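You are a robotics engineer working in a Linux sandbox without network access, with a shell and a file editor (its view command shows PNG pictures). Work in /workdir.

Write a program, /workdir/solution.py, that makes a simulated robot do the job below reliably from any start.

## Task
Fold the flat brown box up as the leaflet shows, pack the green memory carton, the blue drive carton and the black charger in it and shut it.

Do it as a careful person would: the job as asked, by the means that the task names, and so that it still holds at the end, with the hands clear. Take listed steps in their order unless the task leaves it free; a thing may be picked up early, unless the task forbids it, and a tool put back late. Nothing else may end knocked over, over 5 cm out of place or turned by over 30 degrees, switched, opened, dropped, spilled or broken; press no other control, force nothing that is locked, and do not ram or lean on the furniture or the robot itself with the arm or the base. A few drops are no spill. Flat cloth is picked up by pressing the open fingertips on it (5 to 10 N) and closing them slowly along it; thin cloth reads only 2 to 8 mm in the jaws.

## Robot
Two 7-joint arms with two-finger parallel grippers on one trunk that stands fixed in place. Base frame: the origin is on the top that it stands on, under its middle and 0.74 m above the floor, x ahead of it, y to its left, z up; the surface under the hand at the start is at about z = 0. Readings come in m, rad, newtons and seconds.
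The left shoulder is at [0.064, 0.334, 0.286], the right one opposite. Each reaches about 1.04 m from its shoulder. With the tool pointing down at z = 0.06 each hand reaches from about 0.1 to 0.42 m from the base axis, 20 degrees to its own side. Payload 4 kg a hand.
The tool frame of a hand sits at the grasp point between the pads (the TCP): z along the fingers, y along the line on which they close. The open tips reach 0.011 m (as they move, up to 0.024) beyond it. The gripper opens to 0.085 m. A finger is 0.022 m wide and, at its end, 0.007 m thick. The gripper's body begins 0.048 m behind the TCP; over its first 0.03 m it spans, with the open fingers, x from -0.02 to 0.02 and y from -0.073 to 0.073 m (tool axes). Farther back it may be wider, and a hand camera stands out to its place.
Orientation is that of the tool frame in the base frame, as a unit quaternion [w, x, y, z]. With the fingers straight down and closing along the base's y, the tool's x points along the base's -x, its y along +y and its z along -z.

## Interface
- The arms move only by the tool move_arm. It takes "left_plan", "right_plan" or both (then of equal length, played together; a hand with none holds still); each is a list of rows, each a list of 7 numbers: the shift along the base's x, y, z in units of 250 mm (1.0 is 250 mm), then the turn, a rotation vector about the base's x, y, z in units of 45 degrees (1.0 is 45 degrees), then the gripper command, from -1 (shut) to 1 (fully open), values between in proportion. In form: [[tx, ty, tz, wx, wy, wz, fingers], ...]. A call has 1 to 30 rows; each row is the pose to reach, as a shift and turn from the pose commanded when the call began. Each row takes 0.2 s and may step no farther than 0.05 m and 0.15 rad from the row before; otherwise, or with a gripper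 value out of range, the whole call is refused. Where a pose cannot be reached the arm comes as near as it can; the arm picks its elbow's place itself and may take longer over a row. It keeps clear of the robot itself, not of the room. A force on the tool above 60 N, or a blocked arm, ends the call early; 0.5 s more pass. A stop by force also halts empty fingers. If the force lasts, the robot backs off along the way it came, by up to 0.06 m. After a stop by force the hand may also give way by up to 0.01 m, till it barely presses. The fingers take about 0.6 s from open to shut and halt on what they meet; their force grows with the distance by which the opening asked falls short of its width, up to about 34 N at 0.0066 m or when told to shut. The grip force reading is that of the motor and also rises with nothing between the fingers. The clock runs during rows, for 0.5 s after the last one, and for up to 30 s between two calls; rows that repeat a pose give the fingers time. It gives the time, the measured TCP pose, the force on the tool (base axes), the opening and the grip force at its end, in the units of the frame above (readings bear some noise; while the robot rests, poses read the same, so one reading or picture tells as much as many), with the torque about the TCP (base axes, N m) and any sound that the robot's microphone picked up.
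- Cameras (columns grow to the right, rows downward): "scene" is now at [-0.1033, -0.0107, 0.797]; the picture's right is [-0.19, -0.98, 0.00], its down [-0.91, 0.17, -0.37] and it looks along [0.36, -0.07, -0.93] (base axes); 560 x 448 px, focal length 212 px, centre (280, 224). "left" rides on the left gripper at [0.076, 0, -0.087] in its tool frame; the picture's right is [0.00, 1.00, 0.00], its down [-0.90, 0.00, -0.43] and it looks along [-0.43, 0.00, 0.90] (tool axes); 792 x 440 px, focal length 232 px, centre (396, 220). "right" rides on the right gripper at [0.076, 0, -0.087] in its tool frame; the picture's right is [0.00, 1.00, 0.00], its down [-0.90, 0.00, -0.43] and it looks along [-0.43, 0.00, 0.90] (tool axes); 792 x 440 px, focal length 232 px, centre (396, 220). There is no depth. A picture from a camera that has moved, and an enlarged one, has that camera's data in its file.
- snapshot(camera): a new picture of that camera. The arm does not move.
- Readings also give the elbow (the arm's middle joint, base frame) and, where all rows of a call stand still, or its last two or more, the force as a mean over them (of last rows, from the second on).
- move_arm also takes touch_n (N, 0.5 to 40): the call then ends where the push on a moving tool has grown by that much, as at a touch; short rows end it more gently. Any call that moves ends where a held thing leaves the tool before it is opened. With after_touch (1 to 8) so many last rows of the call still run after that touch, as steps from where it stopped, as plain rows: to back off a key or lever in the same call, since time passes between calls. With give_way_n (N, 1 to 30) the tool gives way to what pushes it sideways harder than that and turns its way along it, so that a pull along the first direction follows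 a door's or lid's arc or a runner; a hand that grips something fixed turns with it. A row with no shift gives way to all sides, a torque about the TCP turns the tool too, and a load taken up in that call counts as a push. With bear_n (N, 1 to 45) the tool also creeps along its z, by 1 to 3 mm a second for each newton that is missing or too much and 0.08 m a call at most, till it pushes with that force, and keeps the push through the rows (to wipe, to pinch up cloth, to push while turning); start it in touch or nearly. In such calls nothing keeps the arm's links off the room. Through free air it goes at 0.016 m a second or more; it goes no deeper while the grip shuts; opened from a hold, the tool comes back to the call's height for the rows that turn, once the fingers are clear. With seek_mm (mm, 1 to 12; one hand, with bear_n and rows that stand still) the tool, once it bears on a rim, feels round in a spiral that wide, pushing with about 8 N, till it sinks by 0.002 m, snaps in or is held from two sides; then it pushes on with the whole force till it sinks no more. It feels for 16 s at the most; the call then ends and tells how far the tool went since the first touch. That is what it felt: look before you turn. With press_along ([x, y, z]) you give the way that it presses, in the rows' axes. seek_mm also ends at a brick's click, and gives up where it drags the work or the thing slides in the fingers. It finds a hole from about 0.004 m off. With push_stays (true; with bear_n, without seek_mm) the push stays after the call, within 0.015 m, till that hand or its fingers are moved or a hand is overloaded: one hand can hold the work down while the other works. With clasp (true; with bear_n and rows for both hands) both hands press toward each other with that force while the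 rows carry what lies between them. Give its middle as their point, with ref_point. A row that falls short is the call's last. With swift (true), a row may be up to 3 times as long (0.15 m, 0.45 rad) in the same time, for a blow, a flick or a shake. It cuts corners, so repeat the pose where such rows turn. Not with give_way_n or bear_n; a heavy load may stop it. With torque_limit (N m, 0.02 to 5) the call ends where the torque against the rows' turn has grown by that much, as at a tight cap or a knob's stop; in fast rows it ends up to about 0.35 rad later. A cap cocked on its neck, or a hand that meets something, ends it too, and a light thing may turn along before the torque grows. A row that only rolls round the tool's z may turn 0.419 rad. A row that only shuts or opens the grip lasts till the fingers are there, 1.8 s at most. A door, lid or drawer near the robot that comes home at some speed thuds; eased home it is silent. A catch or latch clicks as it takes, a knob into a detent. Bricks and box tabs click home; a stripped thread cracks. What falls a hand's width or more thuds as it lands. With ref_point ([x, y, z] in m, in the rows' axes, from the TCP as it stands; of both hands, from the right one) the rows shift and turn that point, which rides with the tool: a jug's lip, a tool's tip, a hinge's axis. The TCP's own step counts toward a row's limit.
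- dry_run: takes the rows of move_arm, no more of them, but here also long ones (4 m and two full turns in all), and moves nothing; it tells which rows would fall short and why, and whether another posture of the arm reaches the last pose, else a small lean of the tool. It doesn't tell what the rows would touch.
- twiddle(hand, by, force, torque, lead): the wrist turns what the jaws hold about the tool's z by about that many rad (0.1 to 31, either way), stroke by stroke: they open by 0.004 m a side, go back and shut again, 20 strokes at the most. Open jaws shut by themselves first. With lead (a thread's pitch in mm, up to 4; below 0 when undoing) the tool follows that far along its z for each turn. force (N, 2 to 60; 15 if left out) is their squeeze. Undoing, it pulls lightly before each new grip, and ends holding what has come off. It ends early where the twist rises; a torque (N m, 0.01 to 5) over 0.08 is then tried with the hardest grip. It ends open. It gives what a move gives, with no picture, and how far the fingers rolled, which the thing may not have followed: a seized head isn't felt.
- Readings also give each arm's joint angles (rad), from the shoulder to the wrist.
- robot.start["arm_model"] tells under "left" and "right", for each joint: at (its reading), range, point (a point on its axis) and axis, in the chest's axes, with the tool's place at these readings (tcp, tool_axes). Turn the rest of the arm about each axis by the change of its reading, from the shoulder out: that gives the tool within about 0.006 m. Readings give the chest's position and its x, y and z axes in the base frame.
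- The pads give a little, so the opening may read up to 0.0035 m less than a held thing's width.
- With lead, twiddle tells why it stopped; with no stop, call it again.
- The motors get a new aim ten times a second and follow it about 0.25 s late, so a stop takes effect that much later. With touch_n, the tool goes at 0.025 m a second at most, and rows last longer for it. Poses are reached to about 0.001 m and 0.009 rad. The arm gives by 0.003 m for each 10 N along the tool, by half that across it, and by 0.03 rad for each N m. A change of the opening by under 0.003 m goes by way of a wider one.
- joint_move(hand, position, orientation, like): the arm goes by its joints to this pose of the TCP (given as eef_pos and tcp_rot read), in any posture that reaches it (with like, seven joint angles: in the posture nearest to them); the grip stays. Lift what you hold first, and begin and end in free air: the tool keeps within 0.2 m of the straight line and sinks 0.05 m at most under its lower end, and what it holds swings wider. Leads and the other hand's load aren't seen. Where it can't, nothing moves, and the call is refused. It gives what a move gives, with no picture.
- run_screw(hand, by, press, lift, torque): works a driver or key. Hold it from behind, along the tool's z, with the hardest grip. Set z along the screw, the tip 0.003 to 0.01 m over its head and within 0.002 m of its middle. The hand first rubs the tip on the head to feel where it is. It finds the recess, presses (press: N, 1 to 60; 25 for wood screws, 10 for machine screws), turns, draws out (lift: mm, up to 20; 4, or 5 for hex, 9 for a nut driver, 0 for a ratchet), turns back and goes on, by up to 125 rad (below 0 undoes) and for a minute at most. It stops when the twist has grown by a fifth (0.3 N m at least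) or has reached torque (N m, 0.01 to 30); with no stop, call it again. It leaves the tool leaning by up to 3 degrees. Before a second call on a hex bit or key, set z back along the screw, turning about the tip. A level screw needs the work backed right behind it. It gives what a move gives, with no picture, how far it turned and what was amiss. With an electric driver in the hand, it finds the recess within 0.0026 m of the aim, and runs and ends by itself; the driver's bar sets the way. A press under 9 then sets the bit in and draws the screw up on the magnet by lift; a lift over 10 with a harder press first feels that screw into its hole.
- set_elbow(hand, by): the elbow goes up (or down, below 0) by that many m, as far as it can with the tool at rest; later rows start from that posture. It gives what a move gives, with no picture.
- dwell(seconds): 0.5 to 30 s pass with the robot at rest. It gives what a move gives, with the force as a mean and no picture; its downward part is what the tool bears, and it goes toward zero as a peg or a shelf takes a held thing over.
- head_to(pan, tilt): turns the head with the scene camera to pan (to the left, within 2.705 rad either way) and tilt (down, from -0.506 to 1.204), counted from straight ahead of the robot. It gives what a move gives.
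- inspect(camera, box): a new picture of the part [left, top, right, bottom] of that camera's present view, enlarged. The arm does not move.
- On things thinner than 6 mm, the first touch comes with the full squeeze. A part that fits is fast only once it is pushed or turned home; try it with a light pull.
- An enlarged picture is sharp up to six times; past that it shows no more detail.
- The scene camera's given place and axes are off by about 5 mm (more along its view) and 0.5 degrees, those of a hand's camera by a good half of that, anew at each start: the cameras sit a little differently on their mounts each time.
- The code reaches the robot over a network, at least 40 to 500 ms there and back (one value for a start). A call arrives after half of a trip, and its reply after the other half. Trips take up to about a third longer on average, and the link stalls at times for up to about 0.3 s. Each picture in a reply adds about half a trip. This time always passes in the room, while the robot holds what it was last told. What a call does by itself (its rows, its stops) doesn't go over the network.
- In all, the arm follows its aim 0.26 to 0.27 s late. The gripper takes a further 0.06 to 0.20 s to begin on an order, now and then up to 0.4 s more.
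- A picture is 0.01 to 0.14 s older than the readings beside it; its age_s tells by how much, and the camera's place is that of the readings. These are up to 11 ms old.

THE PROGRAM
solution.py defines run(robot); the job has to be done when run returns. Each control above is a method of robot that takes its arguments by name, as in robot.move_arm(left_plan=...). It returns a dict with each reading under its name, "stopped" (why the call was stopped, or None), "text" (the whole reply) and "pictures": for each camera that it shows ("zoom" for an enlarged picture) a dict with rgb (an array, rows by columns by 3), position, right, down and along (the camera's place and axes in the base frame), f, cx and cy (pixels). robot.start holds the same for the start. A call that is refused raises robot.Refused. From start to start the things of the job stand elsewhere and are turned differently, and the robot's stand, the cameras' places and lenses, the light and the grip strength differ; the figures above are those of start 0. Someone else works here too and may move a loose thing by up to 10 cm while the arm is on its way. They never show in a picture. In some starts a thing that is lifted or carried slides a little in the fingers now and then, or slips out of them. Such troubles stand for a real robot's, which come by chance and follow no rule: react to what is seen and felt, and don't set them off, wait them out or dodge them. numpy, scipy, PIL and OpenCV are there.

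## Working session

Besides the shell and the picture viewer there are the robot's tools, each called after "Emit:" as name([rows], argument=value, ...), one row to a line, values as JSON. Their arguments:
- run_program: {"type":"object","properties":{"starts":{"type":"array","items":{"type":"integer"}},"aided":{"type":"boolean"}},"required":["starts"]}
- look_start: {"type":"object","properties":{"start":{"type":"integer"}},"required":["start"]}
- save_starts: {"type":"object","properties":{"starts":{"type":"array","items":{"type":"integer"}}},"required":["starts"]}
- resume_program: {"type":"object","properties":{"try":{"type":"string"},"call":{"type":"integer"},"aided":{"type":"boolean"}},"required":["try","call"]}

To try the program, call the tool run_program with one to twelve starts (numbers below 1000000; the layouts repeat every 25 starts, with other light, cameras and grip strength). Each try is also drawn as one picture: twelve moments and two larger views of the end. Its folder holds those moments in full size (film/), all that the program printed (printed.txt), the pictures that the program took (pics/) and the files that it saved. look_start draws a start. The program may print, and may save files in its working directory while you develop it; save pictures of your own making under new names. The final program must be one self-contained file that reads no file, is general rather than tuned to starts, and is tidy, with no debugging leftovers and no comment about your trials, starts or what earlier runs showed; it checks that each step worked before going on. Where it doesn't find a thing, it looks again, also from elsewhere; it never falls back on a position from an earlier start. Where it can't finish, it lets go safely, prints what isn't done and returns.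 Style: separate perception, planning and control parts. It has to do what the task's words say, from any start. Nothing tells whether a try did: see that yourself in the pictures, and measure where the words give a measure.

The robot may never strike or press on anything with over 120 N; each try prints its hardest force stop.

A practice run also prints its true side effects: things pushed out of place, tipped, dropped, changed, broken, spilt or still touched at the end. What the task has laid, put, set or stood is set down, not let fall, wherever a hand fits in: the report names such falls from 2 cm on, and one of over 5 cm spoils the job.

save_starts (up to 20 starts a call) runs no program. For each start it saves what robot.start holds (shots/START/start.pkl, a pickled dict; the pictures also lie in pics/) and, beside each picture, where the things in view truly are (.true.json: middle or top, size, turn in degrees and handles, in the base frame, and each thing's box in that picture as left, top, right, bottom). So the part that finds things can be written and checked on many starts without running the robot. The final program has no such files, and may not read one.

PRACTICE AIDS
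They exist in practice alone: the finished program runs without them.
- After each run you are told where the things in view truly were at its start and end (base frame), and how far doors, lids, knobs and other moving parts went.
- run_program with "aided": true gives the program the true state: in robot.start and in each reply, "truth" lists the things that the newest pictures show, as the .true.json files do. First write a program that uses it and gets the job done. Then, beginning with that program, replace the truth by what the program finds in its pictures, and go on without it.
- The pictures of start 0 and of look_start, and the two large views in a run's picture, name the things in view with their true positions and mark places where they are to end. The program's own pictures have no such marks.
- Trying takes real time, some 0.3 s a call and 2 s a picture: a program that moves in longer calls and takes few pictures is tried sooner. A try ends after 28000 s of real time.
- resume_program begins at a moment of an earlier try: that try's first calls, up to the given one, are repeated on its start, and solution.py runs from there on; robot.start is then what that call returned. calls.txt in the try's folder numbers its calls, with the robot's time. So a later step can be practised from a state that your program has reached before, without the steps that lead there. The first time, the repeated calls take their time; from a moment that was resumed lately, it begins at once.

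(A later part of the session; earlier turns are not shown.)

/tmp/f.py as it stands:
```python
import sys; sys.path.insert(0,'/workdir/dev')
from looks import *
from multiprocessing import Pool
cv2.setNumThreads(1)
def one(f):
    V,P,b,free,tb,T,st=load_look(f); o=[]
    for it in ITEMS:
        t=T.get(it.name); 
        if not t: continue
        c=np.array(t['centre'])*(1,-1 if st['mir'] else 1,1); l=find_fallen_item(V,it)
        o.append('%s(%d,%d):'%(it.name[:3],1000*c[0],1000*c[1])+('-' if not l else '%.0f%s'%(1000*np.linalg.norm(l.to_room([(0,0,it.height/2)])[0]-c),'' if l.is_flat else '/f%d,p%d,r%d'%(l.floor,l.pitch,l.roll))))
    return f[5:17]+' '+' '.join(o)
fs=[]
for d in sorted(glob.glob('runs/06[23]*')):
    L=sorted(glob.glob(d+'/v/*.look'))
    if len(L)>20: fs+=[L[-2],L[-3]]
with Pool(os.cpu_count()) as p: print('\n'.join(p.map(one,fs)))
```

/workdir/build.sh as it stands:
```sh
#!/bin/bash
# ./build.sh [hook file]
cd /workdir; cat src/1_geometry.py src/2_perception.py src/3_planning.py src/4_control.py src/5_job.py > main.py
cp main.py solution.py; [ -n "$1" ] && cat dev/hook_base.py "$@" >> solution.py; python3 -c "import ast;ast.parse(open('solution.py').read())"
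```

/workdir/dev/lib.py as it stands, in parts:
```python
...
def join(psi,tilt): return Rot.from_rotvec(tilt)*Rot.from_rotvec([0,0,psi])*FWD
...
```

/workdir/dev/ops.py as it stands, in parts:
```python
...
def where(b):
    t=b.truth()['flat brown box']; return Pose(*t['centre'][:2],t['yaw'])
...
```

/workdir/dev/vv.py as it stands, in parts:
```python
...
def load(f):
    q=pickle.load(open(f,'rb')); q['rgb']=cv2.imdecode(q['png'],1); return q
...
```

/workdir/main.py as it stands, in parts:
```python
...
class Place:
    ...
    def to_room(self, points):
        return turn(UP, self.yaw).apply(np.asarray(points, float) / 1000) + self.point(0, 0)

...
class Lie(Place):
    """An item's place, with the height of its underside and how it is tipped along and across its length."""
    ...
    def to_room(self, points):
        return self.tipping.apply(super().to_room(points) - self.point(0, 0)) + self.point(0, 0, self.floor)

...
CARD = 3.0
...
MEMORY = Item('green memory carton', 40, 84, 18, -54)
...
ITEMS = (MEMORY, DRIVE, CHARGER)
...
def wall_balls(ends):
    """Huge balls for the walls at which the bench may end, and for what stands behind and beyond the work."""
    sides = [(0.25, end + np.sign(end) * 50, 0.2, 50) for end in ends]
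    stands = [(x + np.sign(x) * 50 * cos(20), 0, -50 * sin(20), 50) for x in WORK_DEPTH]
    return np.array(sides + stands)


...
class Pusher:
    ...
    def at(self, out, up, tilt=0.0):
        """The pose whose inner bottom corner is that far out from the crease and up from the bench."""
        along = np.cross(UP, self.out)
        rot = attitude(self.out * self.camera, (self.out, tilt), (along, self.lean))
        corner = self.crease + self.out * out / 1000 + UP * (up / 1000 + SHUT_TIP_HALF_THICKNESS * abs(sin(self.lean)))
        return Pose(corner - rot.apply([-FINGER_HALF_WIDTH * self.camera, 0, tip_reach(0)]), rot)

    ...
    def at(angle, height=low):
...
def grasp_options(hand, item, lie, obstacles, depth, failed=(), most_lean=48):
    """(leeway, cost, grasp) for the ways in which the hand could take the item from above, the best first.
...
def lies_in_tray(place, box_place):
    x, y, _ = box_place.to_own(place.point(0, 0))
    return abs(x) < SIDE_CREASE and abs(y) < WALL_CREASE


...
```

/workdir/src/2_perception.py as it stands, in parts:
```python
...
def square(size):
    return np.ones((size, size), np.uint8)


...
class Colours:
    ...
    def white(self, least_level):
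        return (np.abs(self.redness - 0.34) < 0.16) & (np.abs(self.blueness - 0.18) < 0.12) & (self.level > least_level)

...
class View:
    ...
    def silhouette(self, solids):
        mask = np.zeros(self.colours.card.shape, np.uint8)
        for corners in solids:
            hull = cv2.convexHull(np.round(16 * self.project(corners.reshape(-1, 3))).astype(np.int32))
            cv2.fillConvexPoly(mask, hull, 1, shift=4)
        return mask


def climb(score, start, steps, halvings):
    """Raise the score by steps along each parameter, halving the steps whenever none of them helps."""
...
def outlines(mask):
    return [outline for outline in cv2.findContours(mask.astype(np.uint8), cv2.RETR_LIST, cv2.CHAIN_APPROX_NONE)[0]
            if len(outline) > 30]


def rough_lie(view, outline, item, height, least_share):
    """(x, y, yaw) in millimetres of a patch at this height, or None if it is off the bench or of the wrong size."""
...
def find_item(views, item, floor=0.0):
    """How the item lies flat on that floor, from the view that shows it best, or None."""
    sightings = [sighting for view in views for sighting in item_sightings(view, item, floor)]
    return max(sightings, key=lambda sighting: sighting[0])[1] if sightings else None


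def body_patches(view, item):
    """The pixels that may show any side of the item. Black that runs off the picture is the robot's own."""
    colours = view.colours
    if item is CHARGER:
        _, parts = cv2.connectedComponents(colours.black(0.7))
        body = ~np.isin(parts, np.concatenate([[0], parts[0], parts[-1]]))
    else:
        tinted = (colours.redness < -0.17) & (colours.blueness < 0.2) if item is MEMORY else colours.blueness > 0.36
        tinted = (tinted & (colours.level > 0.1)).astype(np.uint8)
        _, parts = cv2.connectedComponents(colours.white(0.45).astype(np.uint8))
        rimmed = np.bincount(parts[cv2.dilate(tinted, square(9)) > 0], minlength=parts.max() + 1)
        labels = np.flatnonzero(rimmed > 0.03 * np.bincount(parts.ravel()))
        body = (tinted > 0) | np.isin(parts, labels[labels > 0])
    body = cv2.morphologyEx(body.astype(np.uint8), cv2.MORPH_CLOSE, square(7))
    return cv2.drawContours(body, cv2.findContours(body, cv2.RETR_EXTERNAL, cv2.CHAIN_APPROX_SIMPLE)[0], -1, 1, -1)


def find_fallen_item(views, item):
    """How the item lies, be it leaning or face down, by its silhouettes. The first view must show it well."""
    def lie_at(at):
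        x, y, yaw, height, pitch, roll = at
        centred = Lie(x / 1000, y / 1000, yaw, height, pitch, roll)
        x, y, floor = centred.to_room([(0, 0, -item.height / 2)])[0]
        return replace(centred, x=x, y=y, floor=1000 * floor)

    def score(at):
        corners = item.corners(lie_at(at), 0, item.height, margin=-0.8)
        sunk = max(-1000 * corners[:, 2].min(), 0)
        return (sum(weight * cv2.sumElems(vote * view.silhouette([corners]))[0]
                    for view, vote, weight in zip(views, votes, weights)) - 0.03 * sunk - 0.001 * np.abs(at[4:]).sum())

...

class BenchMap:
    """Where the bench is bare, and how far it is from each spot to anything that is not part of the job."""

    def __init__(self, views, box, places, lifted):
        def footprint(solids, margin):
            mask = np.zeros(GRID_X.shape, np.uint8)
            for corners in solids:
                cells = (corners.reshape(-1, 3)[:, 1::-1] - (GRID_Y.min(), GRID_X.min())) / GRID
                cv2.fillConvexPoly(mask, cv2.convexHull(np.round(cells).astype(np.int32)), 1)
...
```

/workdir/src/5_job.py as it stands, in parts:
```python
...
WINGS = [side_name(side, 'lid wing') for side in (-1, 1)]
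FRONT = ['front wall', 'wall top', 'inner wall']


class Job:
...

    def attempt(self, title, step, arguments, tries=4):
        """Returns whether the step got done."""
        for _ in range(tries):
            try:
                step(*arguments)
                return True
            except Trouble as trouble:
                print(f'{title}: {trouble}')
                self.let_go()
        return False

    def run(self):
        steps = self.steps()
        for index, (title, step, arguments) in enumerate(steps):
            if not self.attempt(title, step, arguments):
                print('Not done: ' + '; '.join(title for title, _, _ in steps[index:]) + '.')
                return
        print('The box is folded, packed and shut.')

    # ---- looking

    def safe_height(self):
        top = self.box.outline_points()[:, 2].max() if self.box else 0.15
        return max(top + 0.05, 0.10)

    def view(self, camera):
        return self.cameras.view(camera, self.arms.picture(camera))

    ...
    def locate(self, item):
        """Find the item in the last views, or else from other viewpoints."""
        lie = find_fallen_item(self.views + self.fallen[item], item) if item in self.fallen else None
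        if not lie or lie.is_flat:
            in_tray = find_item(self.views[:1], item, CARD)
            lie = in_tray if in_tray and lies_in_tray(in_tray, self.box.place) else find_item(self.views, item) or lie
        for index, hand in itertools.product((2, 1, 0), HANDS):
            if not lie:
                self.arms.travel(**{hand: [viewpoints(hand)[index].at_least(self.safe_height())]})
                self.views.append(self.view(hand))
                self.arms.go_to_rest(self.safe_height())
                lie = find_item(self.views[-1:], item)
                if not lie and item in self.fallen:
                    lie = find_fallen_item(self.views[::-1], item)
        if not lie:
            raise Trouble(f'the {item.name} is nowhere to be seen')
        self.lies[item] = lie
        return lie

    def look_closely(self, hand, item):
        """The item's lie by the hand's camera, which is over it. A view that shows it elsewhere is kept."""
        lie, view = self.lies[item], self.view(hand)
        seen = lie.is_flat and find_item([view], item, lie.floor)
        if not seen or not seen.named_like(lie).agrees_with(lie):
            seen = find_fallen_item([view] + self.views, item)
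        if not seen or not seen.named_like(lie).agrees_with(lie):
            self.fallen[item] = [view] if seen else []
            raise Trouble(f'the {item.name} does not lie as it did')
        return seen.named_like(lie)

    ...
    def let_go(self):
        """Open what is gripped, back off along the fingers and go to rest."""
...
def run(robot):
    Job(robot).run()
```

```bash
cd /workdir && python3 - <<'E'
def sub(s,a,b,n=1):
    assert s.count(a)>=1,(a,s.count(a)); return s.replace(a,b)
p='src/2_perception.py'; s=open(p).read()
a=s.index("        tinted = (colours.redness < -0.17)"); b=s.index("    body = cv2.morphologyEx(body")
s=s[:a]+'''        count, parts = cv2.connectedComponents(colours.white(0.45).astype(np.uint8))
        blue, green = colours.blueness > 0.33, (colours.redness < 0.08) & (colours.blueness < 0.15)
        by_blue, by_green = (np.bincount(parts[cv2.dilate(rim.astype(np.uint8), square(7)) > 0], minlength=count)
                             for rim in (blue, green))
        labels = np.flatnonzero(by_green > 3 * by_blue if item is MEMORY else 3 * by_blue > by_green)
        tinted = green & (colours.redness < -0.2) if item is MEMORY else blue
        body = tinted & (colours.level > 0.1) | np.isin(parts, labels[labels > 0])
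'''+s[b:]
open(p,'w').write(s)
p='src/5_job.py'; s=open(p).read()
a=s.index("        lie = find_fallen_item(self.views + self.fallen[item]"); b=s.index("        for index, hand in itertools.product((2, 1, 0)")
s=s[:a]+'''        lie = find_item(self.views[:1], item, CARD)
        if not lie or not lies_in_tray(lie, self.box.place):
            lie = find_item(self.views, item)
        if self.fallen.get(item):
            lie = find_fallen_item(self.fallen[item] + self.views, item) or lie
        elif item in self.fallen and not lie:
            lie = find_fallen_item(self.views, item)
'''+s[b:]
s=sub(s,"seen = lie.is_flat and find_item([view], item, lie.floor)","seen = find_item([view], item, min(lie.floor, CARD))")
s=sub(s,"    def attempt(self, title, step, arguments, tries=4):","    def attempt(self, title, step, arguments, tries=6):")
a=s.index("    def run(self):"); b=s.index("    # ---- looking")
s=s[:a]+'''    def run(self):
        steps = self.steps()
        while steps and self.attempt(*steps[0]):
            steps.pop(0)
        if steps:
            print('Not done: ' + '; '.join(title for title, _, _ in steps) + '.')
        else:
            print('The box is folded, packed and shut.')

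'''+s[b:]
s=sub(s,'''            except Trouble as trouble:
                print(f'{title}: {trouble}')
                self.let_go()
''','''            except (Trouble, ValueError, ArithmeticError, cv2.error) as trouble:
                print(f'{title}: {trouble}')
                self.let_go()
            if self.arms.reading['time_s'] > MOST_SECONDS:
                break
''')
s=sub(s,"FRONT = ['front wall', 'wall top', 'inner wall']\n","FRONT = ['front wall', 'wall top', 'inner wall']\nMOST_SECONDS = 2400\n")
open(p,'w').write(s)
E
./build.sh dev/hook_job.py;  timeout 500 python3 /tmp/f.py | awk 'NR%2'; timeout 300 python3 /tmp/e.py
```

```text
062_start104 gre(200,-115):6/f6,p0,r-20 blu(256,-115):6/f8,p3,r6 bla(309,-118):13/f16,p9,r-2
062_start105 gre(201,-118):- blu(257,-114):3/f5,p0,r8 bla(310,-113):-
062_start106 gre(195,-115):- blu(250,-117):2 bla(306,-118):11/f13,p13,r0
062_start108 gre(195,-120):- blu(253,-119):1 bla(309,-117):10/f11,p0,r-8
062_start109 gre(200,-114):- blu(257,-112):7/f8,p5,r4 bla(228,441):2
062_start20/ gre(194,-109):- blu(251,-120):5/f8,p0,r2 bla(305,-118):11/f12,p12,r-2
062_start3/v gre(202,-115):8/f7,p0,r-24 blu(258,-115):2 bla(313,-112):-
063_start110 gre(281,239):- blu(332,264):1/f11,p-10,r-2 bla(299,448):-
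063_start111 gre(253,-225):3/f23,p33,r-4 blu(301,-373):4 bla(299,308):4
063_start113 gre(201,-114):8/f3,p0,r-10 blu(267,-157):2/f37,p-42,r-12 bla(302,348):7/f7,p1,r20
green memory carton [0.253, 0.225, 0.032] 31.0 36 True ([255.0, -224.0, 31.0], -29, 24, 35, -4) ([254.0, -225.0, 31.0], 152, 24, -33, 8) 2.6s True
    right -24 1 8 8 ([300.0, -447.0, 9.0], -90, 0, 0, 0) h 0.061 True 3.2s
blue drive carton [0.267, -0.157, 0.043] 173.0 44 False ([268.0, -156.0, 43.0], -16, 37, -40, 20) ([268.0, -157.0, 43.0], -13, 36, -40, -12) 1.4s False
    right 24 1 8 0 ([300.0, -375.0, 9.0], -90, 0, 0, 0) h 0.061 True 5.0s
black charger [0.31, 0.011, 0.015] -143.0 0 False ([311.0, 10.0, 16.0], 37, 4, -2, -8) ([312.0, 11.0, 15.0], 37, 3, 0, 0) 1.2s True
    right 24 1 4 -8 ([300.0, -378.0, 12.0], -90, 0, 0, 0) h 0.167 False 5.3s
green memory carton [0.21, -0.129, 0.012] 1.0 0 False ([211.0, -134.0, 14.0], 2, 6, 0, -20) ([209.0, -133.0, 12.0], 0, 3, 0, -18) 1.2s True
    left 0 -1 -4 0 ([280.0, 427.0, 9.0], 90, 0, 0, 0) h 0.171 True 4.8s
```

```bash
cd /workdir && python3 - <<'E'
def sub(s,a,b,n=1):
    assert s.count(a)>=1,(a,s.count(a)); return s.replace(a,b)
p='src/2_perception.py'; s=open(p).read()
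s=sub(s,"""        body = tinted & (colours.level > 0.1) | np.isin(parts, labels[labels > 0])
""","""        rimmed = cv2.dilate(np.isin(parts, labels[labels > 0]).astype(np.uint8), square(5)) > 0
        body = tinted & (colours.level > 0.1) | rimmed
""")
s=sub(s,"- 0.03 * sunk - 0.001 * np.abs(at[4:]).sum())","- 0.03 * sunk - np.abs(at[4:]) @ (0.002, 0.004))")
open(p,'w').write(s)
E
./build.sh dev/hook_job.py;  timeout 500 python3 /tmp/f.py | awk 'NR%2'; timeout 300 python3 /tmp/e.py | grep -v '^   '
```

```text
062_start104 gre(200,-115):3 blu(256,-115):6 bla(309,-118):12/f15,p3,r0
062_start105 gre(201,-118):2 blu(257,-114):3 bla(310,-113):-
062_start106 gre(195,-115):8/f10,p13,r0 blu(250,-117):5 bla(306,-118):12/f15,p10,r0
062_start108 gre(195,-120):7/f8,p9,r0 blu(253,-119):- bla(309,-117):10/f12,p7,r0
062_start109 gre(200,-114):- blu(257,-112):11/f10,p5,r0 bla(228,441):2
062_start20/ gre(194,-109):- blu(251,-120):7/f10,p5,r0 bla(305,-118):11/f12,p10,r0
062_start3/v gre(202,-115):4/f6,p0,r-8 blu(258,-115):3 bla(313,-112):-
063_start110 gre(281,239):- blu(332,264):7/f18,p-5,r0 bla(299,448):-
063_start111 gre(253,-225):3/f24,p35,r-2 blu(301,-373):4 bla(299,308):4
063_start113 gre(201,-114):5 blu(267,-157):- bla(302,348):7/f7,p1,r20
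green memory carton [0.253, 0.225, 0.032] 31.0 36 True ([255.0, -222.0, 33.0], -28, 26, 35, -4) ([255.0, -223.0, 34.0], -28, 26, 32, 0) 2.0s True
blue drive carton [0.267, -0.157, 0.043] 173.0 44 False ([268.0, -155.0, 44.0], -12, 37, -39, -6) ([268.0, -156.0, 44.0], -15, 37, -39, -10) 1.1s True
black charger [0.31, 0.011, 0.015] -143.0 0 False ([312.0, 11.0, 15.0], 37, 3, 0, 0) ([312.0, 11.0, 15.0], 37, 3, 0, 0) 0.8s True
green memory carton [0.21, -0.129, 0.012] 1.0 0 False ([210.0, -132.0, 12.0], 0, 3, 0, 0) ([210.0, -131.0, 12.0], 0, 3, 0, 0) 4.0s True
```

```bash
cd /workdir && python3 - <<'E'
def sub(s,a,b,n=1):
    assert s.count(a)>=1,(a,s.count(a)); return s.replace(a,b)
p='src/2_perception.py'; s=open(p).read()
a=s.index("def find_fallen_item("); b=s.index("class BenchMap")
s=s[:a]+'''def find_fallen_item(views, item, further_views=()):
    """How the item lies, be it leaning or face down, by its silhouettes; or None if none of the views shows it well.

    The further views only help with the fit.
    """
    def lie_at(at):
        x, y, yaw, height, pitch, roll = at
        centred = Lie(x / 1000, y / 1000, yaw, height, pitch, roll)
        x, y, floor = centred.to_room([(0, 0, -item.height / 2)])[0]
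        return replace(centred, x=x, y=y, floor=1000 * floor)

    def score(at):
        corners = item.corners(lie_at(at), 0, item.height, margin=-0.8)
        covered = [cv2.sumElems(vote * view.silhouette([corners]))[0] for view, vote in zip(all_views, votes)]
        sunk = max(-1000 * corners[:, 2].min(), 0)
        return weights @ covered - 0.03 * sunk - np.abs(at[4:]) @ (0.002, 0.004)

    all_views = [*views, *further_views]
    patches = [body_patches(view, item) for view in all_views]
    votes = [np.where(patch, 1, -0.4 * view.colours.card - view.colours.bench).astype(np.float32)
             for view, patch in zip(all_views, patches)]
    fits = []
    for witness, patch in zip(views, patches):
        for outline in outlines(patch):
            if not (start := rough_lie(witness, outline, item, 25, 0.5)):
                continue
            pixel_sizes = [np.linalg.norm(1000 * view.origin - (*start[:2], 25)) / view.focal for view in all_views]
            weights = np.square(pixel_sizes) / (item.width * item.length)
            starts = [(*start, height, pitch, 0) for height, pitch in ((12, 0), (35, -35), (35, 35), (55, 0))]
            at, top = max((climb(score, at, (8, 8, 12, 8, 16, 16), 3) for at in starts), key=lambda fit: fit[1])
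            shape = witness.silhouette([item.corners(lie_at(at), 0, item.height)])
            blob = cv2.drawContours(np.zeros_like(shape), [outline], -1, 1, -1)
            if top > 1 and cv2.countNonZero(shape & blob) > 0.58 * cv2.countNonZero(shape | blob):
                fits.append((top, lie_at(at)))
    if not fits:
        return None
    lie = max(fits, key=lambda fit: fit[0])[1]
    if max(abs(lie.pitch), abs(lie.roll), lie.floor) < 10:
        return Lie(lie.x, lie.y, lie.yaw, float(np.clip(lie.floor, 0, CARD)))
    return lie


'''+s[b:]
open(p,'w').write(s)
p='src/5_job.py'; s=open(p).read()
s=sub(s,"find_fallen_item(self.fallen[item] + self.views, item) or lie","find_fallen_item(self.fallen[item], item, self.views) or lie")
s=sub(s,"find_fallen_item(self.views[::-1], item)","find_fallen_item(self.views[-1:], item, self.views[:-1])")
s=sub(s,"find_fallen_item([view] + self.views, item)","find_fallen_item([view], item, self.views)")
open(p,'w').write(s)
E
./build.sh dev/hook_job.py;  timeout 500 python3 /tmp/f.py | awk 'NR%2'; cat > /tmp/g.py <<'E'
import sys; sys.path.insert(0,'/workdir/dev')
from looks import *
import json
for s in range(25):
    T={}
    for f in glob.glob('shots/%d/pics/*.true.json'%s)+glob.glob('shots/%d/*.true.json'%s):
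        d=json.load(open(f)); d=d if isinstance(d,list) else d.get('things',d)
        for t in d: T[t['name']]=t
    o=[]
    for it in ITEMS:
        if it.name not in T: continue
        t=T[it.name]; l=Lie(*t['centre'][:2],t['yaw']+90*(t['size'][0]>t['size'][1]))
        h='left' if l.y>0 else 'right'
        r,c,g=grasp_options(h,it,l,wall_balls((-0.8,0.8)),it.height-4)[0]
        if r<0.02 or g.shift or g.side_lean: o.append('%s %.0f s%d c%d l%d sl%d'%(it.name[:3],1000*r,g.shift,g.camera,g.lean,g.side_lean))
    if o: print(s,o)
E
timeout 500 python3 /tmp/g.py
```

```text
062_start104 gre(200,-115):3 blu(256,-115):6 bla(309,-118):10/f13,p3,r0
062_start105 gre(201,-118):2 blu(257,-114):3 bla(310,-113):9/f11,p0,r2
062_start106 gre(195,-115):8/f10,p13,r0 blu(250,-117):5 bla(306,-118):15/f18,p3,r0
062_start108 gre(195,-120):5 blu(253,-119):10/f11,p10,r2 bla(309,-117):10/f12,p7,r0
062_start109 gre(200,-114):16/f16,p20,r0 blu(257,-112):11/f10,p5,r0 bla(228,441):1
062_start20/ gre(194,-109):20/f22,p26,r0 blu(251,-120):7/f10,p5,r0 bla(305,-118):10/f11,p11,r0
062_start3/v gre(202,-115):4 blu(258,-115):3 bla(313,-112):12/f15,p12,r0
063_start110 gre(281,239):- blu(332,264):7/f18,p-5,r0 bla(299,448):3
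063_start111 gre(253,-225):6/f27,p32,r-8 blu(301,-373):4 bla(299,308):4
063_start113 gre(201,-114):2 blu(267,-157):- bla(302,348):7/f7,p1,r20
2 ['blu 8 s0 c1 l-8 sl-8']
3 ['gre 15 s0 c1 l-20 sl-8', 'bla 18 s0 c-1 l40 sl0']
4 ['blu 13 s0 c1 l24 sl8']
5 ['gre 19 s0 c1 l44 sl0']
12 ['blu 10 s0 c1 l-24 sl-8']
13 ['blu 13 s0 c-1 l-24 sl-8']
17 ['gre 15 s24 c1 l40 sl0', 'blu 13 s0 c1 l12 sl0']
19 ['gre 22 s0 c1 l36 sl-8']
23 ['blu 20 s0 c-1 l44 sl-8']
```

```bash
cd /workdir; ls; wc -l src/*.py; cat dev/cfg.py; cat r.sh build.sh lg.sh; ls runs | tail -25
```

```text
build.sh
dev
lg.sh
main.py
pics
r.sh
runs
shots
solution.py
src
start0
state
  305 src/1_geometry.py
  488 src/2_perception.py
  444 src/3_planning.py
  196 src/4_control.py
  628 src/5_job.py
 2061 total
RESUME=None; STOP=None; TRIES=4
DROP=0.6
#!/bin/bash
# ./r.sh RUN STEP [STOP] [TRIES] : build for a resume; prints the call number.   ./r.sh - 0 STOP TRIES : from the start
cd /workdir
if [ "$1" = "-" ]; then echo "RESUME=None; STOP=${3:-None}; TRIES=${4:-1}" > dev/cfg.py
else R=$(basename $(ls -d runs/$1*|head -1)); echo "RESUME=('$R',$2); STOP=${3:-None}; TRIES=${4:-1}" > dev/cfg.py
python3 -c "import pickle;print('$R call',pickle.load(open('runs/$R/state/%02d.pkl'%$2,'rb'))['n'])"; fi
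./build.sh dev/hook_job.py
#!/bin/bash
# ./build.sh [hook file]
cd /workdir; cat src/1_geometry.py src/2_perception.py src/3_planning.py src/4_control.py src/5_job.py > main.py
cp main.py solution.py; [ -n "$1" ] && cat dev/hook_base.py "$@" >> solution.py; python3 -c "import ast;ast.parse(open('solution.py').read())"
#!/bin/bash
# ./lg.sh RUNDIR from_step [nlines]
awk -v s="[$2]" 'index($0,s)==1{p=1} p' /workdir/runs/$1/log.txt | head -${3:-40} | cut -c1-${4:-170} | sed 's/ move / /; s/the commanded pose.*//; s/  */ /g'
058_start7
059_start7
060_start1
060_start20
060_start3
060_start7
061_start20
062_start102
062_start104
062_start105
062_start106
062_start108
062_start109
062_start20
062_start3
063_start102
063_start110
063_start111
063_start112
063_start113
063_start114
063_start115
063_start116
063_start117
063_start118
```

```bash
cd /workdir; cat src/1_geometry.py src/4_control.py
```

```text
"""Fold the flat mailer box as the leaflet shows, pack the three items into it and shut it.

The file has five parts: geometry, perception, planning, control, and the job that ties them together.
Places in the room are in metres, places on the box in millimetres, and all angles in degrees.
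"""
import itertools
import re
from dataclasses import dataclass, field, replace

import cv2
import numpy as np
from scipy.optimize import least_squares
from scipy.spatial.transform import Rotation

HANDS = ('left', 'right')
OTHER = {'left': 'right', 'right': 'left'}
SIDE = {'left': 1, 'right': -1}
AHEAD, LEFTWARD, UP = np.eye(3)


class Trouble(Exception):
    """A step did not go as it should."""


# ======================================================================================================
# Geometry: the hand, the box and the items
# ======================================================================================================

def sin(angle):
    return np.sin(np.radians(angle))


def cos(angle):
    return np.cos(np.radians(angle))


def wrap(angle):
    return (angle + 180) % 360 - 180


def azimuth(vector):
    return np.degrees(np.arctan2(vector[1], vector[0]))


def heading(angle):
    return np.array([cos(angle), sin(angle), 0.0])


def turn(axis, angle):
    return Rotation.from_rotvec(np.radians(angle) * np.asarray(axis, float))


FULL_GAP = 0.0852
FINGER_HALF_WIDTH = 0.011
SHUT_TIP_HALF_THICKNESS = 0.0065
WRIST_BEHIND_TCP = 0.31


def tip_reach(gap):
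    """How far the finger tips stand beyond the TCP at this opening."""
    return np.sqrt(0.0575 ** 2 - (0.037 - (FULL_GAP - gap) / 2) ** 2) - 0.033


def attitude(camera_toward, *leans):
    """Fingers down with the camera on the given side; each (direction, angle) then leans the wrist that way."""
    rot = turn(UP, azimuth(camera_toward)) * turn(AHEAD, 180)
    for direction, angle in leans:
        rot = turn(np.cross(UP, direction), angle) * rot
    return rot


@dataclass(frozen=True)
class Pose:
    """Place of the TCP, orientation of the tool and opening of the fingers."""
    pos: np.ndarray
    rot: Rotation
    gap: float = 0.0

    @property
    def along(self):
        return self.rot.apply(UP)

    @property
    def wrist(self):
        return self.pos - WRIST_BEHIND_TCP * self.along

    def shifted(self, by):
        return replace(self, pos=self.pos + by)

    def raised(self, by):
        return self.shifted(by * UP)

    def at_least(self, height):
        return self.raised(max(height - self.pos[2], 0.0))

    def backed(self, by):
        return self.shifted(-by * self.along)

    def opened(self, gap):
        return replace(self, gap=gap)

    def apart(self, other):
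        """Distance and angle from another pose."""
        return np.linalg.norm(self.pos - other.pos), np.degrees((self.rot * other.rot.inv()).magnitude())


def tips_on(point, rot, gap=0.0):
    """The pose whose tips are centred over the point, their lowest corner at its height."""
    axes = rot.as_matrix()
    droop = FINGER_HALF_WIDTH * abs(axes[2, 0]) + (SHUT_TIP_HALF_THICKNESS + gap / 2) * abs(axes[2, 1])
    return Pose(point - axes[:, 2] * tip_reach(gap) + droop * UP, rot, gap)


def tips_around(point, rot, gap):
    """The pose that has the point midway between its tips."""
    return Pose(point - rot.apply(UP) * tip_reach(gap), rot, gap)


@dataclass(frozen=True)
class Place:
    """Where a thing lies on the bench. On the box, x runs to its right and y from its front to its lid."""
    x: float
    y: float
    yaw: float

    def axis(self, x, y):
        return x * heading(self.yaw) + y * heading(self.yaw + 90)

    def point(self, x, y, z=0.0):
        return np.array([self.x, self.y, z / 1000]) + self.axis(x, y) / 1000

    def to_room(self, points):
        return turn(UP, self.yaw).apply(np.asarray(points, float) / 1000) + self.point(0, 0)

    def to_own(self, points):
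        return turn(UP, -self.yaw).apply(points - self.point(0, 0)) * 1000

    def strays(self, other):
        """Distance in millimetres and turn in degrees from another place."""
        return 1000 * np.hypot(self.x - other.x, self.y - other.y), abs(wrap(self.yaw - other.yaw))


@dataclass(frozen=True)
class Lie(Place):
    """An item's place, with the height of its underside and how it is tipped along and across its length."""
    floor: float = 0.0
    pitch: float = 0.0
    roll: float = 0.0

    @property
    def tipping(self):
        return turn(self.axis(1, 0), self.pitch) * turn(self.axis(0, 1), self.roll)

    @property
    def is_flat(self):
        return self.pitch == self.roll == 0 and self.floor <= CARD

    def to_room(self, points):
        return self.tipping.apply(super().to_room(points) - self.point(0, 0)) + self.point(0, 0, self.floor)

    def turned_round(self):
        return replace(self, yaw=self.yaw + 180, pitch=-self.pitch, roll=-self.roll)

    def named_like(self, other):
        """The same lie, its length counted in the same sense as that of the other."""
        return self.turned_round() if cos(self.yaw - other.yaw) < 0 else self

    def agrees_with(self, other):
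        distance, turned = self.strays(other)
        return (np.hypot(distance, self.floor - other.floor) < 12 and turned < 10
                and np.hypot(self.pitch - other.pitch, self.roll - other.roll) < 15)


CARD = 3.0
SIDE_CREASE, WALL_CREASE, LID_CREASE, FLAP_CREASE, WING_CREASE = 101.5, 66.4, 111.7, 234.7, 97.0
EAR_CREASE = {-1: -63.3, 1: 62.5}
SIDE_LENGTH, WING_LENGTH, FLAP_LENGTH = 45.0, 36.0, 36.3
RIM_MIDDLE, RIM_HEIGHT = -63.0, 48.3
BLANK_MIDDLE = 53.0


@dataclass(frozen=True)
class Panel:
    """A convex piece of the flat blank, hinged to its parent along a crease through a point."""
    parent: str
    crease: tuple
    axis: tuple
    outline: tuple


def side_name(side, part):
    return ('left ' if side < 0 else 'right ') + part


def ear_name(side, end):
    return side_name(side, 'front ear' if end < 0 else 'back ear')


def blank_panels():
    def strip(near, near_width, far, far_width):
        return (-near_width, near), (near_width, near), (far_width, far), (-far_width, far)

    panels = {
        'base': Panel('', (0, 0), (1, 0), strip(-WALL_CREASE, SIDE_CREASE, WALL_CREASE, SIDE_CREASE)),
        'front wall': Panel('base', (0, -WALL_CREASE), (-1, 0), strip(-WALL_CREASE, 101.5, -111.7, 101.5)),
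        'wall top': Panel('front wall', (0, -111.7), (-1, 0), strip(-111.7, 97.5, -118.8, 97.5)),
        'inner wall': Panel('wall top', (0, -118.8), (-1, 0), strip(-118.8, 97.5, -161.5, 97.5)),
        'back wall': Panel('base', (0, WALL_CREASE), (1, 0), strip(WALL_CREASE, 101.5, LID_CREASE, 101.5)),
        'lid': Panel('back wall', (0, LID_CREASE), (1, 0), strip(LID_CREASE, 97, FLAP_CREASE, 97)),
        'lid flap': Panel('lid', (0, FLAP_CREASE), (1, 0), strip(FLAP_CREASE, 89.5, 271, 80.5)),
    }
    for side in (-1, 1):
        def mirrored(*corners):
            return tuple((side * x, y) for x, y in corners)

        wall = side_name(side, 'side')
        panels[wall] = Panel('base', (side * SIDE_CREASE, 0), (0, -side),
                             mirrored((101.5, -63.3), (146.5, -63.3), (146.5, 62.5), (101.5, 62.5)))
        panels[ear_name(side, -1)] = Panel(wall, (0, EAR_CREASE[-1]), (-1, 0), mirrored(
            (104, -63.3), (144.4, -63.3), (144.4, -102), (133.5, -122), (104, -122)))
        panels[ear_name(side, 1)] = Panel(wall, (0, EAR_CREASE[1]), (1, 0), mirrored(
            (104, 62.5), (144.4, 62.5), (144.4, 96), (133.5, 116), (104, 116)))
        panels[side_name(side, 'lid wing')] = Panel('lid', (side * WING_CREASE, 0), (0, -side), mirrored(
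            (97, 115), (120, 135), (133, 160), (133, 213), (97, 228)))
    return panels


PANELS = blank_panels()


@dataclass(frozen=True)
class Box:
    """The box's place and fold angles. When tipped, its back wall lies on the bench and the tray stands up."""
    place: Place
    angles: dict = field(default_factory=dict)
    tipped: bool = False

    def angle(self, name):
        return self.angles.get(name, 0.0)

    def folded(self, angles):
        return replace(self, angles={**self.angles, **angles})

    def slabs(self):
        """For each panel, the corners of its two faces in the room, as an array [face, corner, xyz]."""
        def hinge(panel, angle):
            matrix = turn((*panel.axis, 0), angle).as_matrix()
            pivot = np.array([*panel.crease, CARD / 2])
            return matrix, pivot - matrix @ pivot

        frames = {'': hinge(PANELS['back wall'], -self.angle('back wall') if self.tipped else 0)}
        to_room, origin = turn(UP, self.place.yaw).as_matrix() / 1000, self.place.point(0, 0)
        slabs = {}
        for name, panel in PANELS.items():
            (outer, outer_shift), (own, own_shift) = frames[panel.parent], hinge(panel, self.angle(name))
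            matrix, shift = frames[name] = outer @ own, outer @ own_shift + outer_shift
            corners = np.array([[(x, y, z) for x, y in panel.outline] for z in (0, CARD)])
            slabs[name] = (corners @ matrix.T + shift) @ to_room.T + origin
        return slabs

    def outline_points(self):
        """Points along the edges of all panels."""
        rims = [slab[1] for slab in self.slabs().values()]
        return np.concatenate([np.linspace(rim, np.roll(rim, 1, 0), 9).reshape(-1, 3) for rim in rims])


def places_between(start, goal, swing=None, pitch=5.0):
    """Places that take the blank from start to goal, turning it about its middle.

    Its corners swing no farther ahead than they lie at either end, as things may stand there.
    """
    def front_of(place):
        return Box(place).outline_points()[:, 0].max()

    swing = wrap(goal.yaw - start.yaw) if swing is None else swing
    first, last = start.point(0, BLANK_MIDDLE), goal.point(0, BLANK_MIDDLE)
    count = int(max(abs(swing) / pitch, np.linalg.norm(last - first) / 0.012)) + 2
    limit = max(front_of(start), front_of(goal)) + 0.004
    places = []
    for share in np.linspace(0, 1, count):
        yaw = start.yaw + share * swing
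        x, y, _ = first + share * (last - first) - heading(yaw + 90) * BLANK_MIDDLE / 1000
        places.append(Place(x - max(front_of(Place(x, y, yaw)) - limit, 0), y, yaw))
    return places


@dataclass(frozen=True)
class Item:
    """A thing to pack: its size in millimetres (its length runs along its own y) and its slot in the box."""
    name: str
    width: float
    length: float
    height: float
    slot: float

    def corners(self, lie, *heights, margin=0.0):
        x, y = self.width / 2 + margin, self.length / 2 + margin
        return lie.to_room(list(itertools.product((-x, x), (-y, y), heights)))


MEMORY = Item('green memory carton', 40, 84, 18, -54)
DRIVE = Item('blue drive carton', 36, 92, 18, 0)
CHARGER = Item('black charger', 42, 90, 24, 54)
ITEMS = (MEMORY, DRIVE, CHARGER)
SLOT_Y = 2.0


# ======================================================================================================
# Control: moving the arms and taking pictures
# ======================================================================================================

MOST_CALLS_A_MOVE = 16
ARM_STIFFNESS = 2.5  # newtons for each millimetre that a push is aimed beyond the card


class Mirror:
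    """The robot as seen in a mirror, left for right, so that one plan serves rooms that lie either way."""
    FLIP = np.array([1, -1, 1])

    def __init__(self, robot, reading):
        self.robot, self.Refused = robot, robot.Refused
        self.start = self.reflect(reading)

    def reflect(self, reply):
        image = dict(reply)
        for hand, other in OTHER.items():
            if f'{other}_eef_pos' in reply:
                image.update({f'{hand}_{key}': reply[f'{other}_{key}'] for key in ('finger_gap', 'joint angles')})
                image.update({f'{hand}_{key}': self.FLIP * reply[f'{other}_{key}']
                              for key in ('eef_pos', 'ft_force', 'elbow')})
                image[f'{hand}_tcp_rot'] = np.array([1, -1, 1, -1]) * reply[f'{other}_tcp_rot']
        image['pictures'] = {OTHER.get(camera, camera): self.reflect_picture(picture)
                             for camera, picture in reply.get('pictures', {}).items()}
        return image

    def reflect_picture(self, picture):
        rgb = np.ascontiguousarray(picture['rgb'][:, ::-1])
        return {**picture, 'rgb': rgb, 'cx': rgb.shape[1] - picture['cx'], 'right': -self.FLIP * picture['right'],
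                **{key: self.FLIP * picture[key] for key in ('position', 'down', 'along')}}

    def move_arm(self, **arguments):
        plans = {f'{OTHER[hand]}_plan': (np.array(arguments.pop(f'{hand}_plan')) * (1, -1, 1, -1, 1, -1, 1)).tolist()
                 for hand in HANDS if f'{hand}_plan' in arguments}
        return self.reflect(self.robot.move_arm(**plans, **arguments))

    def joint_move(self, hand, position, orientation, like):
        return self.reflect(self.robot.joint_move(hand=OTHER[hand], position=(self.FLIP * position).tolist(),
                                                  orientation=(np.array([1, -1, 1, -1]) * orientation).tolist(), like=like))

    def dwell(self, seconds):
        return self.reflect(self.robot.dwell(seconds=seconds))

    def snapshot(self, camera):
        return self.reflect(self.robot.snapshot(camera=OTHER.get(camera, camera)))

    def inspect(self, camera, box):
        """The box is in the pixels of the real picture."""
        return self.reflect(self.robot.inspect(camera=OTHER.get(camera, camera), box=box))


class Arms:
    """Runs paths of poses on the robot and keeps track of the pose that each hand was last told."""

    def __init__(self, robot):
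        self.robot = robot
        self.reading = robot.start
        self.sounds = []
        self.moves = 0
        self.aim = {hand: self.measured(hand) for hand in HANDS}

    def call(self, control, **arguments):
        try:
            reply = getattr(self.robot, control)(**arguments)
        except self.robot.Refused as refusal:
            raise Trouble(f'{control} was refused: {refusal}') from refusal
        self.reading = {**self.reading, **reply}
        self.sounds += re.findall(r'\w+', str(reply.get('heard') or ''))
        return reply

    def measured(self, hand):
        w, x, y, z = self.reading[f'{hand}_tcp_rot']
        return Pose(np.array(self.reading[f'{hand}_eef_pos']), Rotation.from_quat([x, y, z, w]), self.gap(hand))

    def gap(self, hand):
        return self.reading[f'{hand}_finger_gap']

    def force(self, hand):
        return np.array(self.reading[f'{hand}_ft_force'])

    def wait(self, seconds):
        self.call('dwell', seconds=seconds)

    def steady_force(self, hand):
        self.wait(0.6)
        return self.force(hand)

    def take_bearings(self, hand):
        """Count further moves from where the hand really is."""
        self.aim[hand] = self.measured(hand).opened(self.aim[hand].gap)

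    def rows(self, hand, path):
        start = self.aim[hand]
        return [[*map(float, (pose.pos - start.pos) / 0.25),
                 *map(float, (pose.rot * start.rot.inv()).as_rotvec() / (np.pi / 4)),
                 float(np.clip(2 * pose.gap / FULL_GAP - 1, -1, 1))] for pose in path]

    def fell_short(self, hand):
        """Whether the hand is farther from its aim than the load on it explains."""
        distance, turned = self.measured(hand).apart(self.aim[hand])
        load = np.linalg.norm(self.force(hand))
        return distance > 0.007 + 0.001 * load or turned > 3 + 0.4 * load

    def is_carrying(self, hand):
        return self.aim[hand].gap == 0 and self.gap(hand) > 0.016

    def play(self, paths, **options):
        """Run one path a hand, together. Returns whether a touch, if one was asked for, ended them early.

        Card that slides off the fingers also stops the robot; the paths then go on from where it stands.
        """
        restarts = 0 if any(map(self.is_carrying, paths)) else 8
        for _ in range(MOST_CALLS_A_MOVE):
            if not any(paths.values()):
                return False
            length = min(max(map(len, paths.values())), 30)
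            part = {hand: (path + (path[-1:] or [self.aim[hand]]) * length)[:length] for hand, path in paths.items()}
            plans = {f'{hand}_plan': self.rows(hand, path) for hand, path in part.items()}
            stopped = self.call('move_arm', **plans, **options)['stopped']
            self.moves += 1
            for hand, path in part.items():
                self.aim[hand] = path[-1]
                if stopped or 'bear_n' in options or self.fell_short(hand):
                    self.take_bearings(hand)
            if not stopped:
                paths = {hand: path[length:] and straight_path(self.aim[hand], path[length:length + 1], 0.049, 8.5)
                         + path[length + 1:] for hand, path in paths.items()}
            elif 'left the tool' in stopped and restarts:
                row = re.search(r'row (\d+)', stopped)
                row = min(max(int(row.group(1)), 1), length) if row else 1
                paths = {hand: straight_path(self.aim[hand], [part[hand][row - 1]], 0.045, 8) + path[row:]
                         for hand, path in paths.items()}
                restarts -= 1
            elif 'touch_n' in options and 'left the tool' not in stopped:
                return True
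            else:
                raise Trouble(f'a move was stopped: {stopped}')
        raise Trouble('a move did not come to its end')

    def move(self, hand, *targets, step=0.045, swing=8, **options):
        """Go through the targets along straight lines."""
        return self.play({hand: straight_path(self.aim[hand], targets, step, swing)}, **options)

    def travel(self, **targets):
        """Take each named hand through its list of targets in free air, and check that it got there."""
        for _ in range(2):
            self.play({hand: travel_path(hand, self.aim[hand], self.reading[f'{hand}_joint angles'][6], poses)
                       for hand, poses in targets.items()})
            for hand in targets:
                self.take_bearings(hand)
            misses = {hand: self.aim[hand].apart(poses[-1]) for hand, poses in targets.items()}
            targets = {hand: [targets[hand][-1].at_least(self.aim[hand].pos[2]), targets[hand][-1]]
                       for hand, (distance, turned) in misses.items() if distance > 0.012 or turned > 4}
            if not targets:
                return
        raise Trouble('a hand did not get to its place')

    def come_over(self, hand, pose, height):
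        """Cross to the pose at a safe height and come down to it."""
        self.travel(**{hand: [self.aim[hand].at_least(height), pose.at_least(height), pose]})

    def grip(self, hand, gap):
        self.move(hand, self.aim[hand].opened(gap))

    def lift(self, hand, by):
        self.move(hand, self.aim[hand].raised(by))
        self.take_bearings(hand)

    def go_to_rest(self, height):
        """Take the hands up to the height, then to their rest poses."""
        away = [hand for hand in HANDS if self.aim[hand].apart(rest_pose(hand))[0] > 0.012]
        if away:
            self.travel(**{hand: [self.aim[hand].at_least(height), rest_pose(hand)] for hand in away})
        for hand in away:
            pose = self.aim[hand]
            if elbow_swing(hand, pose, np.array(self.reading[f'{hand}_elbow'])) > 0.06:
                x, y, z, w = pose.rot.as_quat().tolist()
                self.call('joint_move', hand=hand, position=pose.pos.tolist(), orientation=[w, x, y, z], like=REST_JOINTS)
                self.take_bearings(hand)

    def press(self, hand, pose, force, height):
        """Press the shut fingers down at the pose and keep the push while the other hand works."""
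        self.come_over(hand, pose.raised(0.012), height)
        touched = self.move(hand, pose.raised(-0.01), step=0.003, touch_n=4)
        if not touched or self.aim[hand].pos[2] > pose.pos[2] + 0.007:
            raise Trouble(f'the {hand} hand did not find the card where it meant to hold it')
        self.move(hand, self.aim[hand], bear_n=force, push_stays=True, press_along=[0, 0, -1])

    def picture(self, camera, window=None):
        if window is None:
            return self.call('snapshot', camera=camera)['pictures'][camera]
        return self.call('inspect', camera=camera, box=window)['pictures']['zoom']
```

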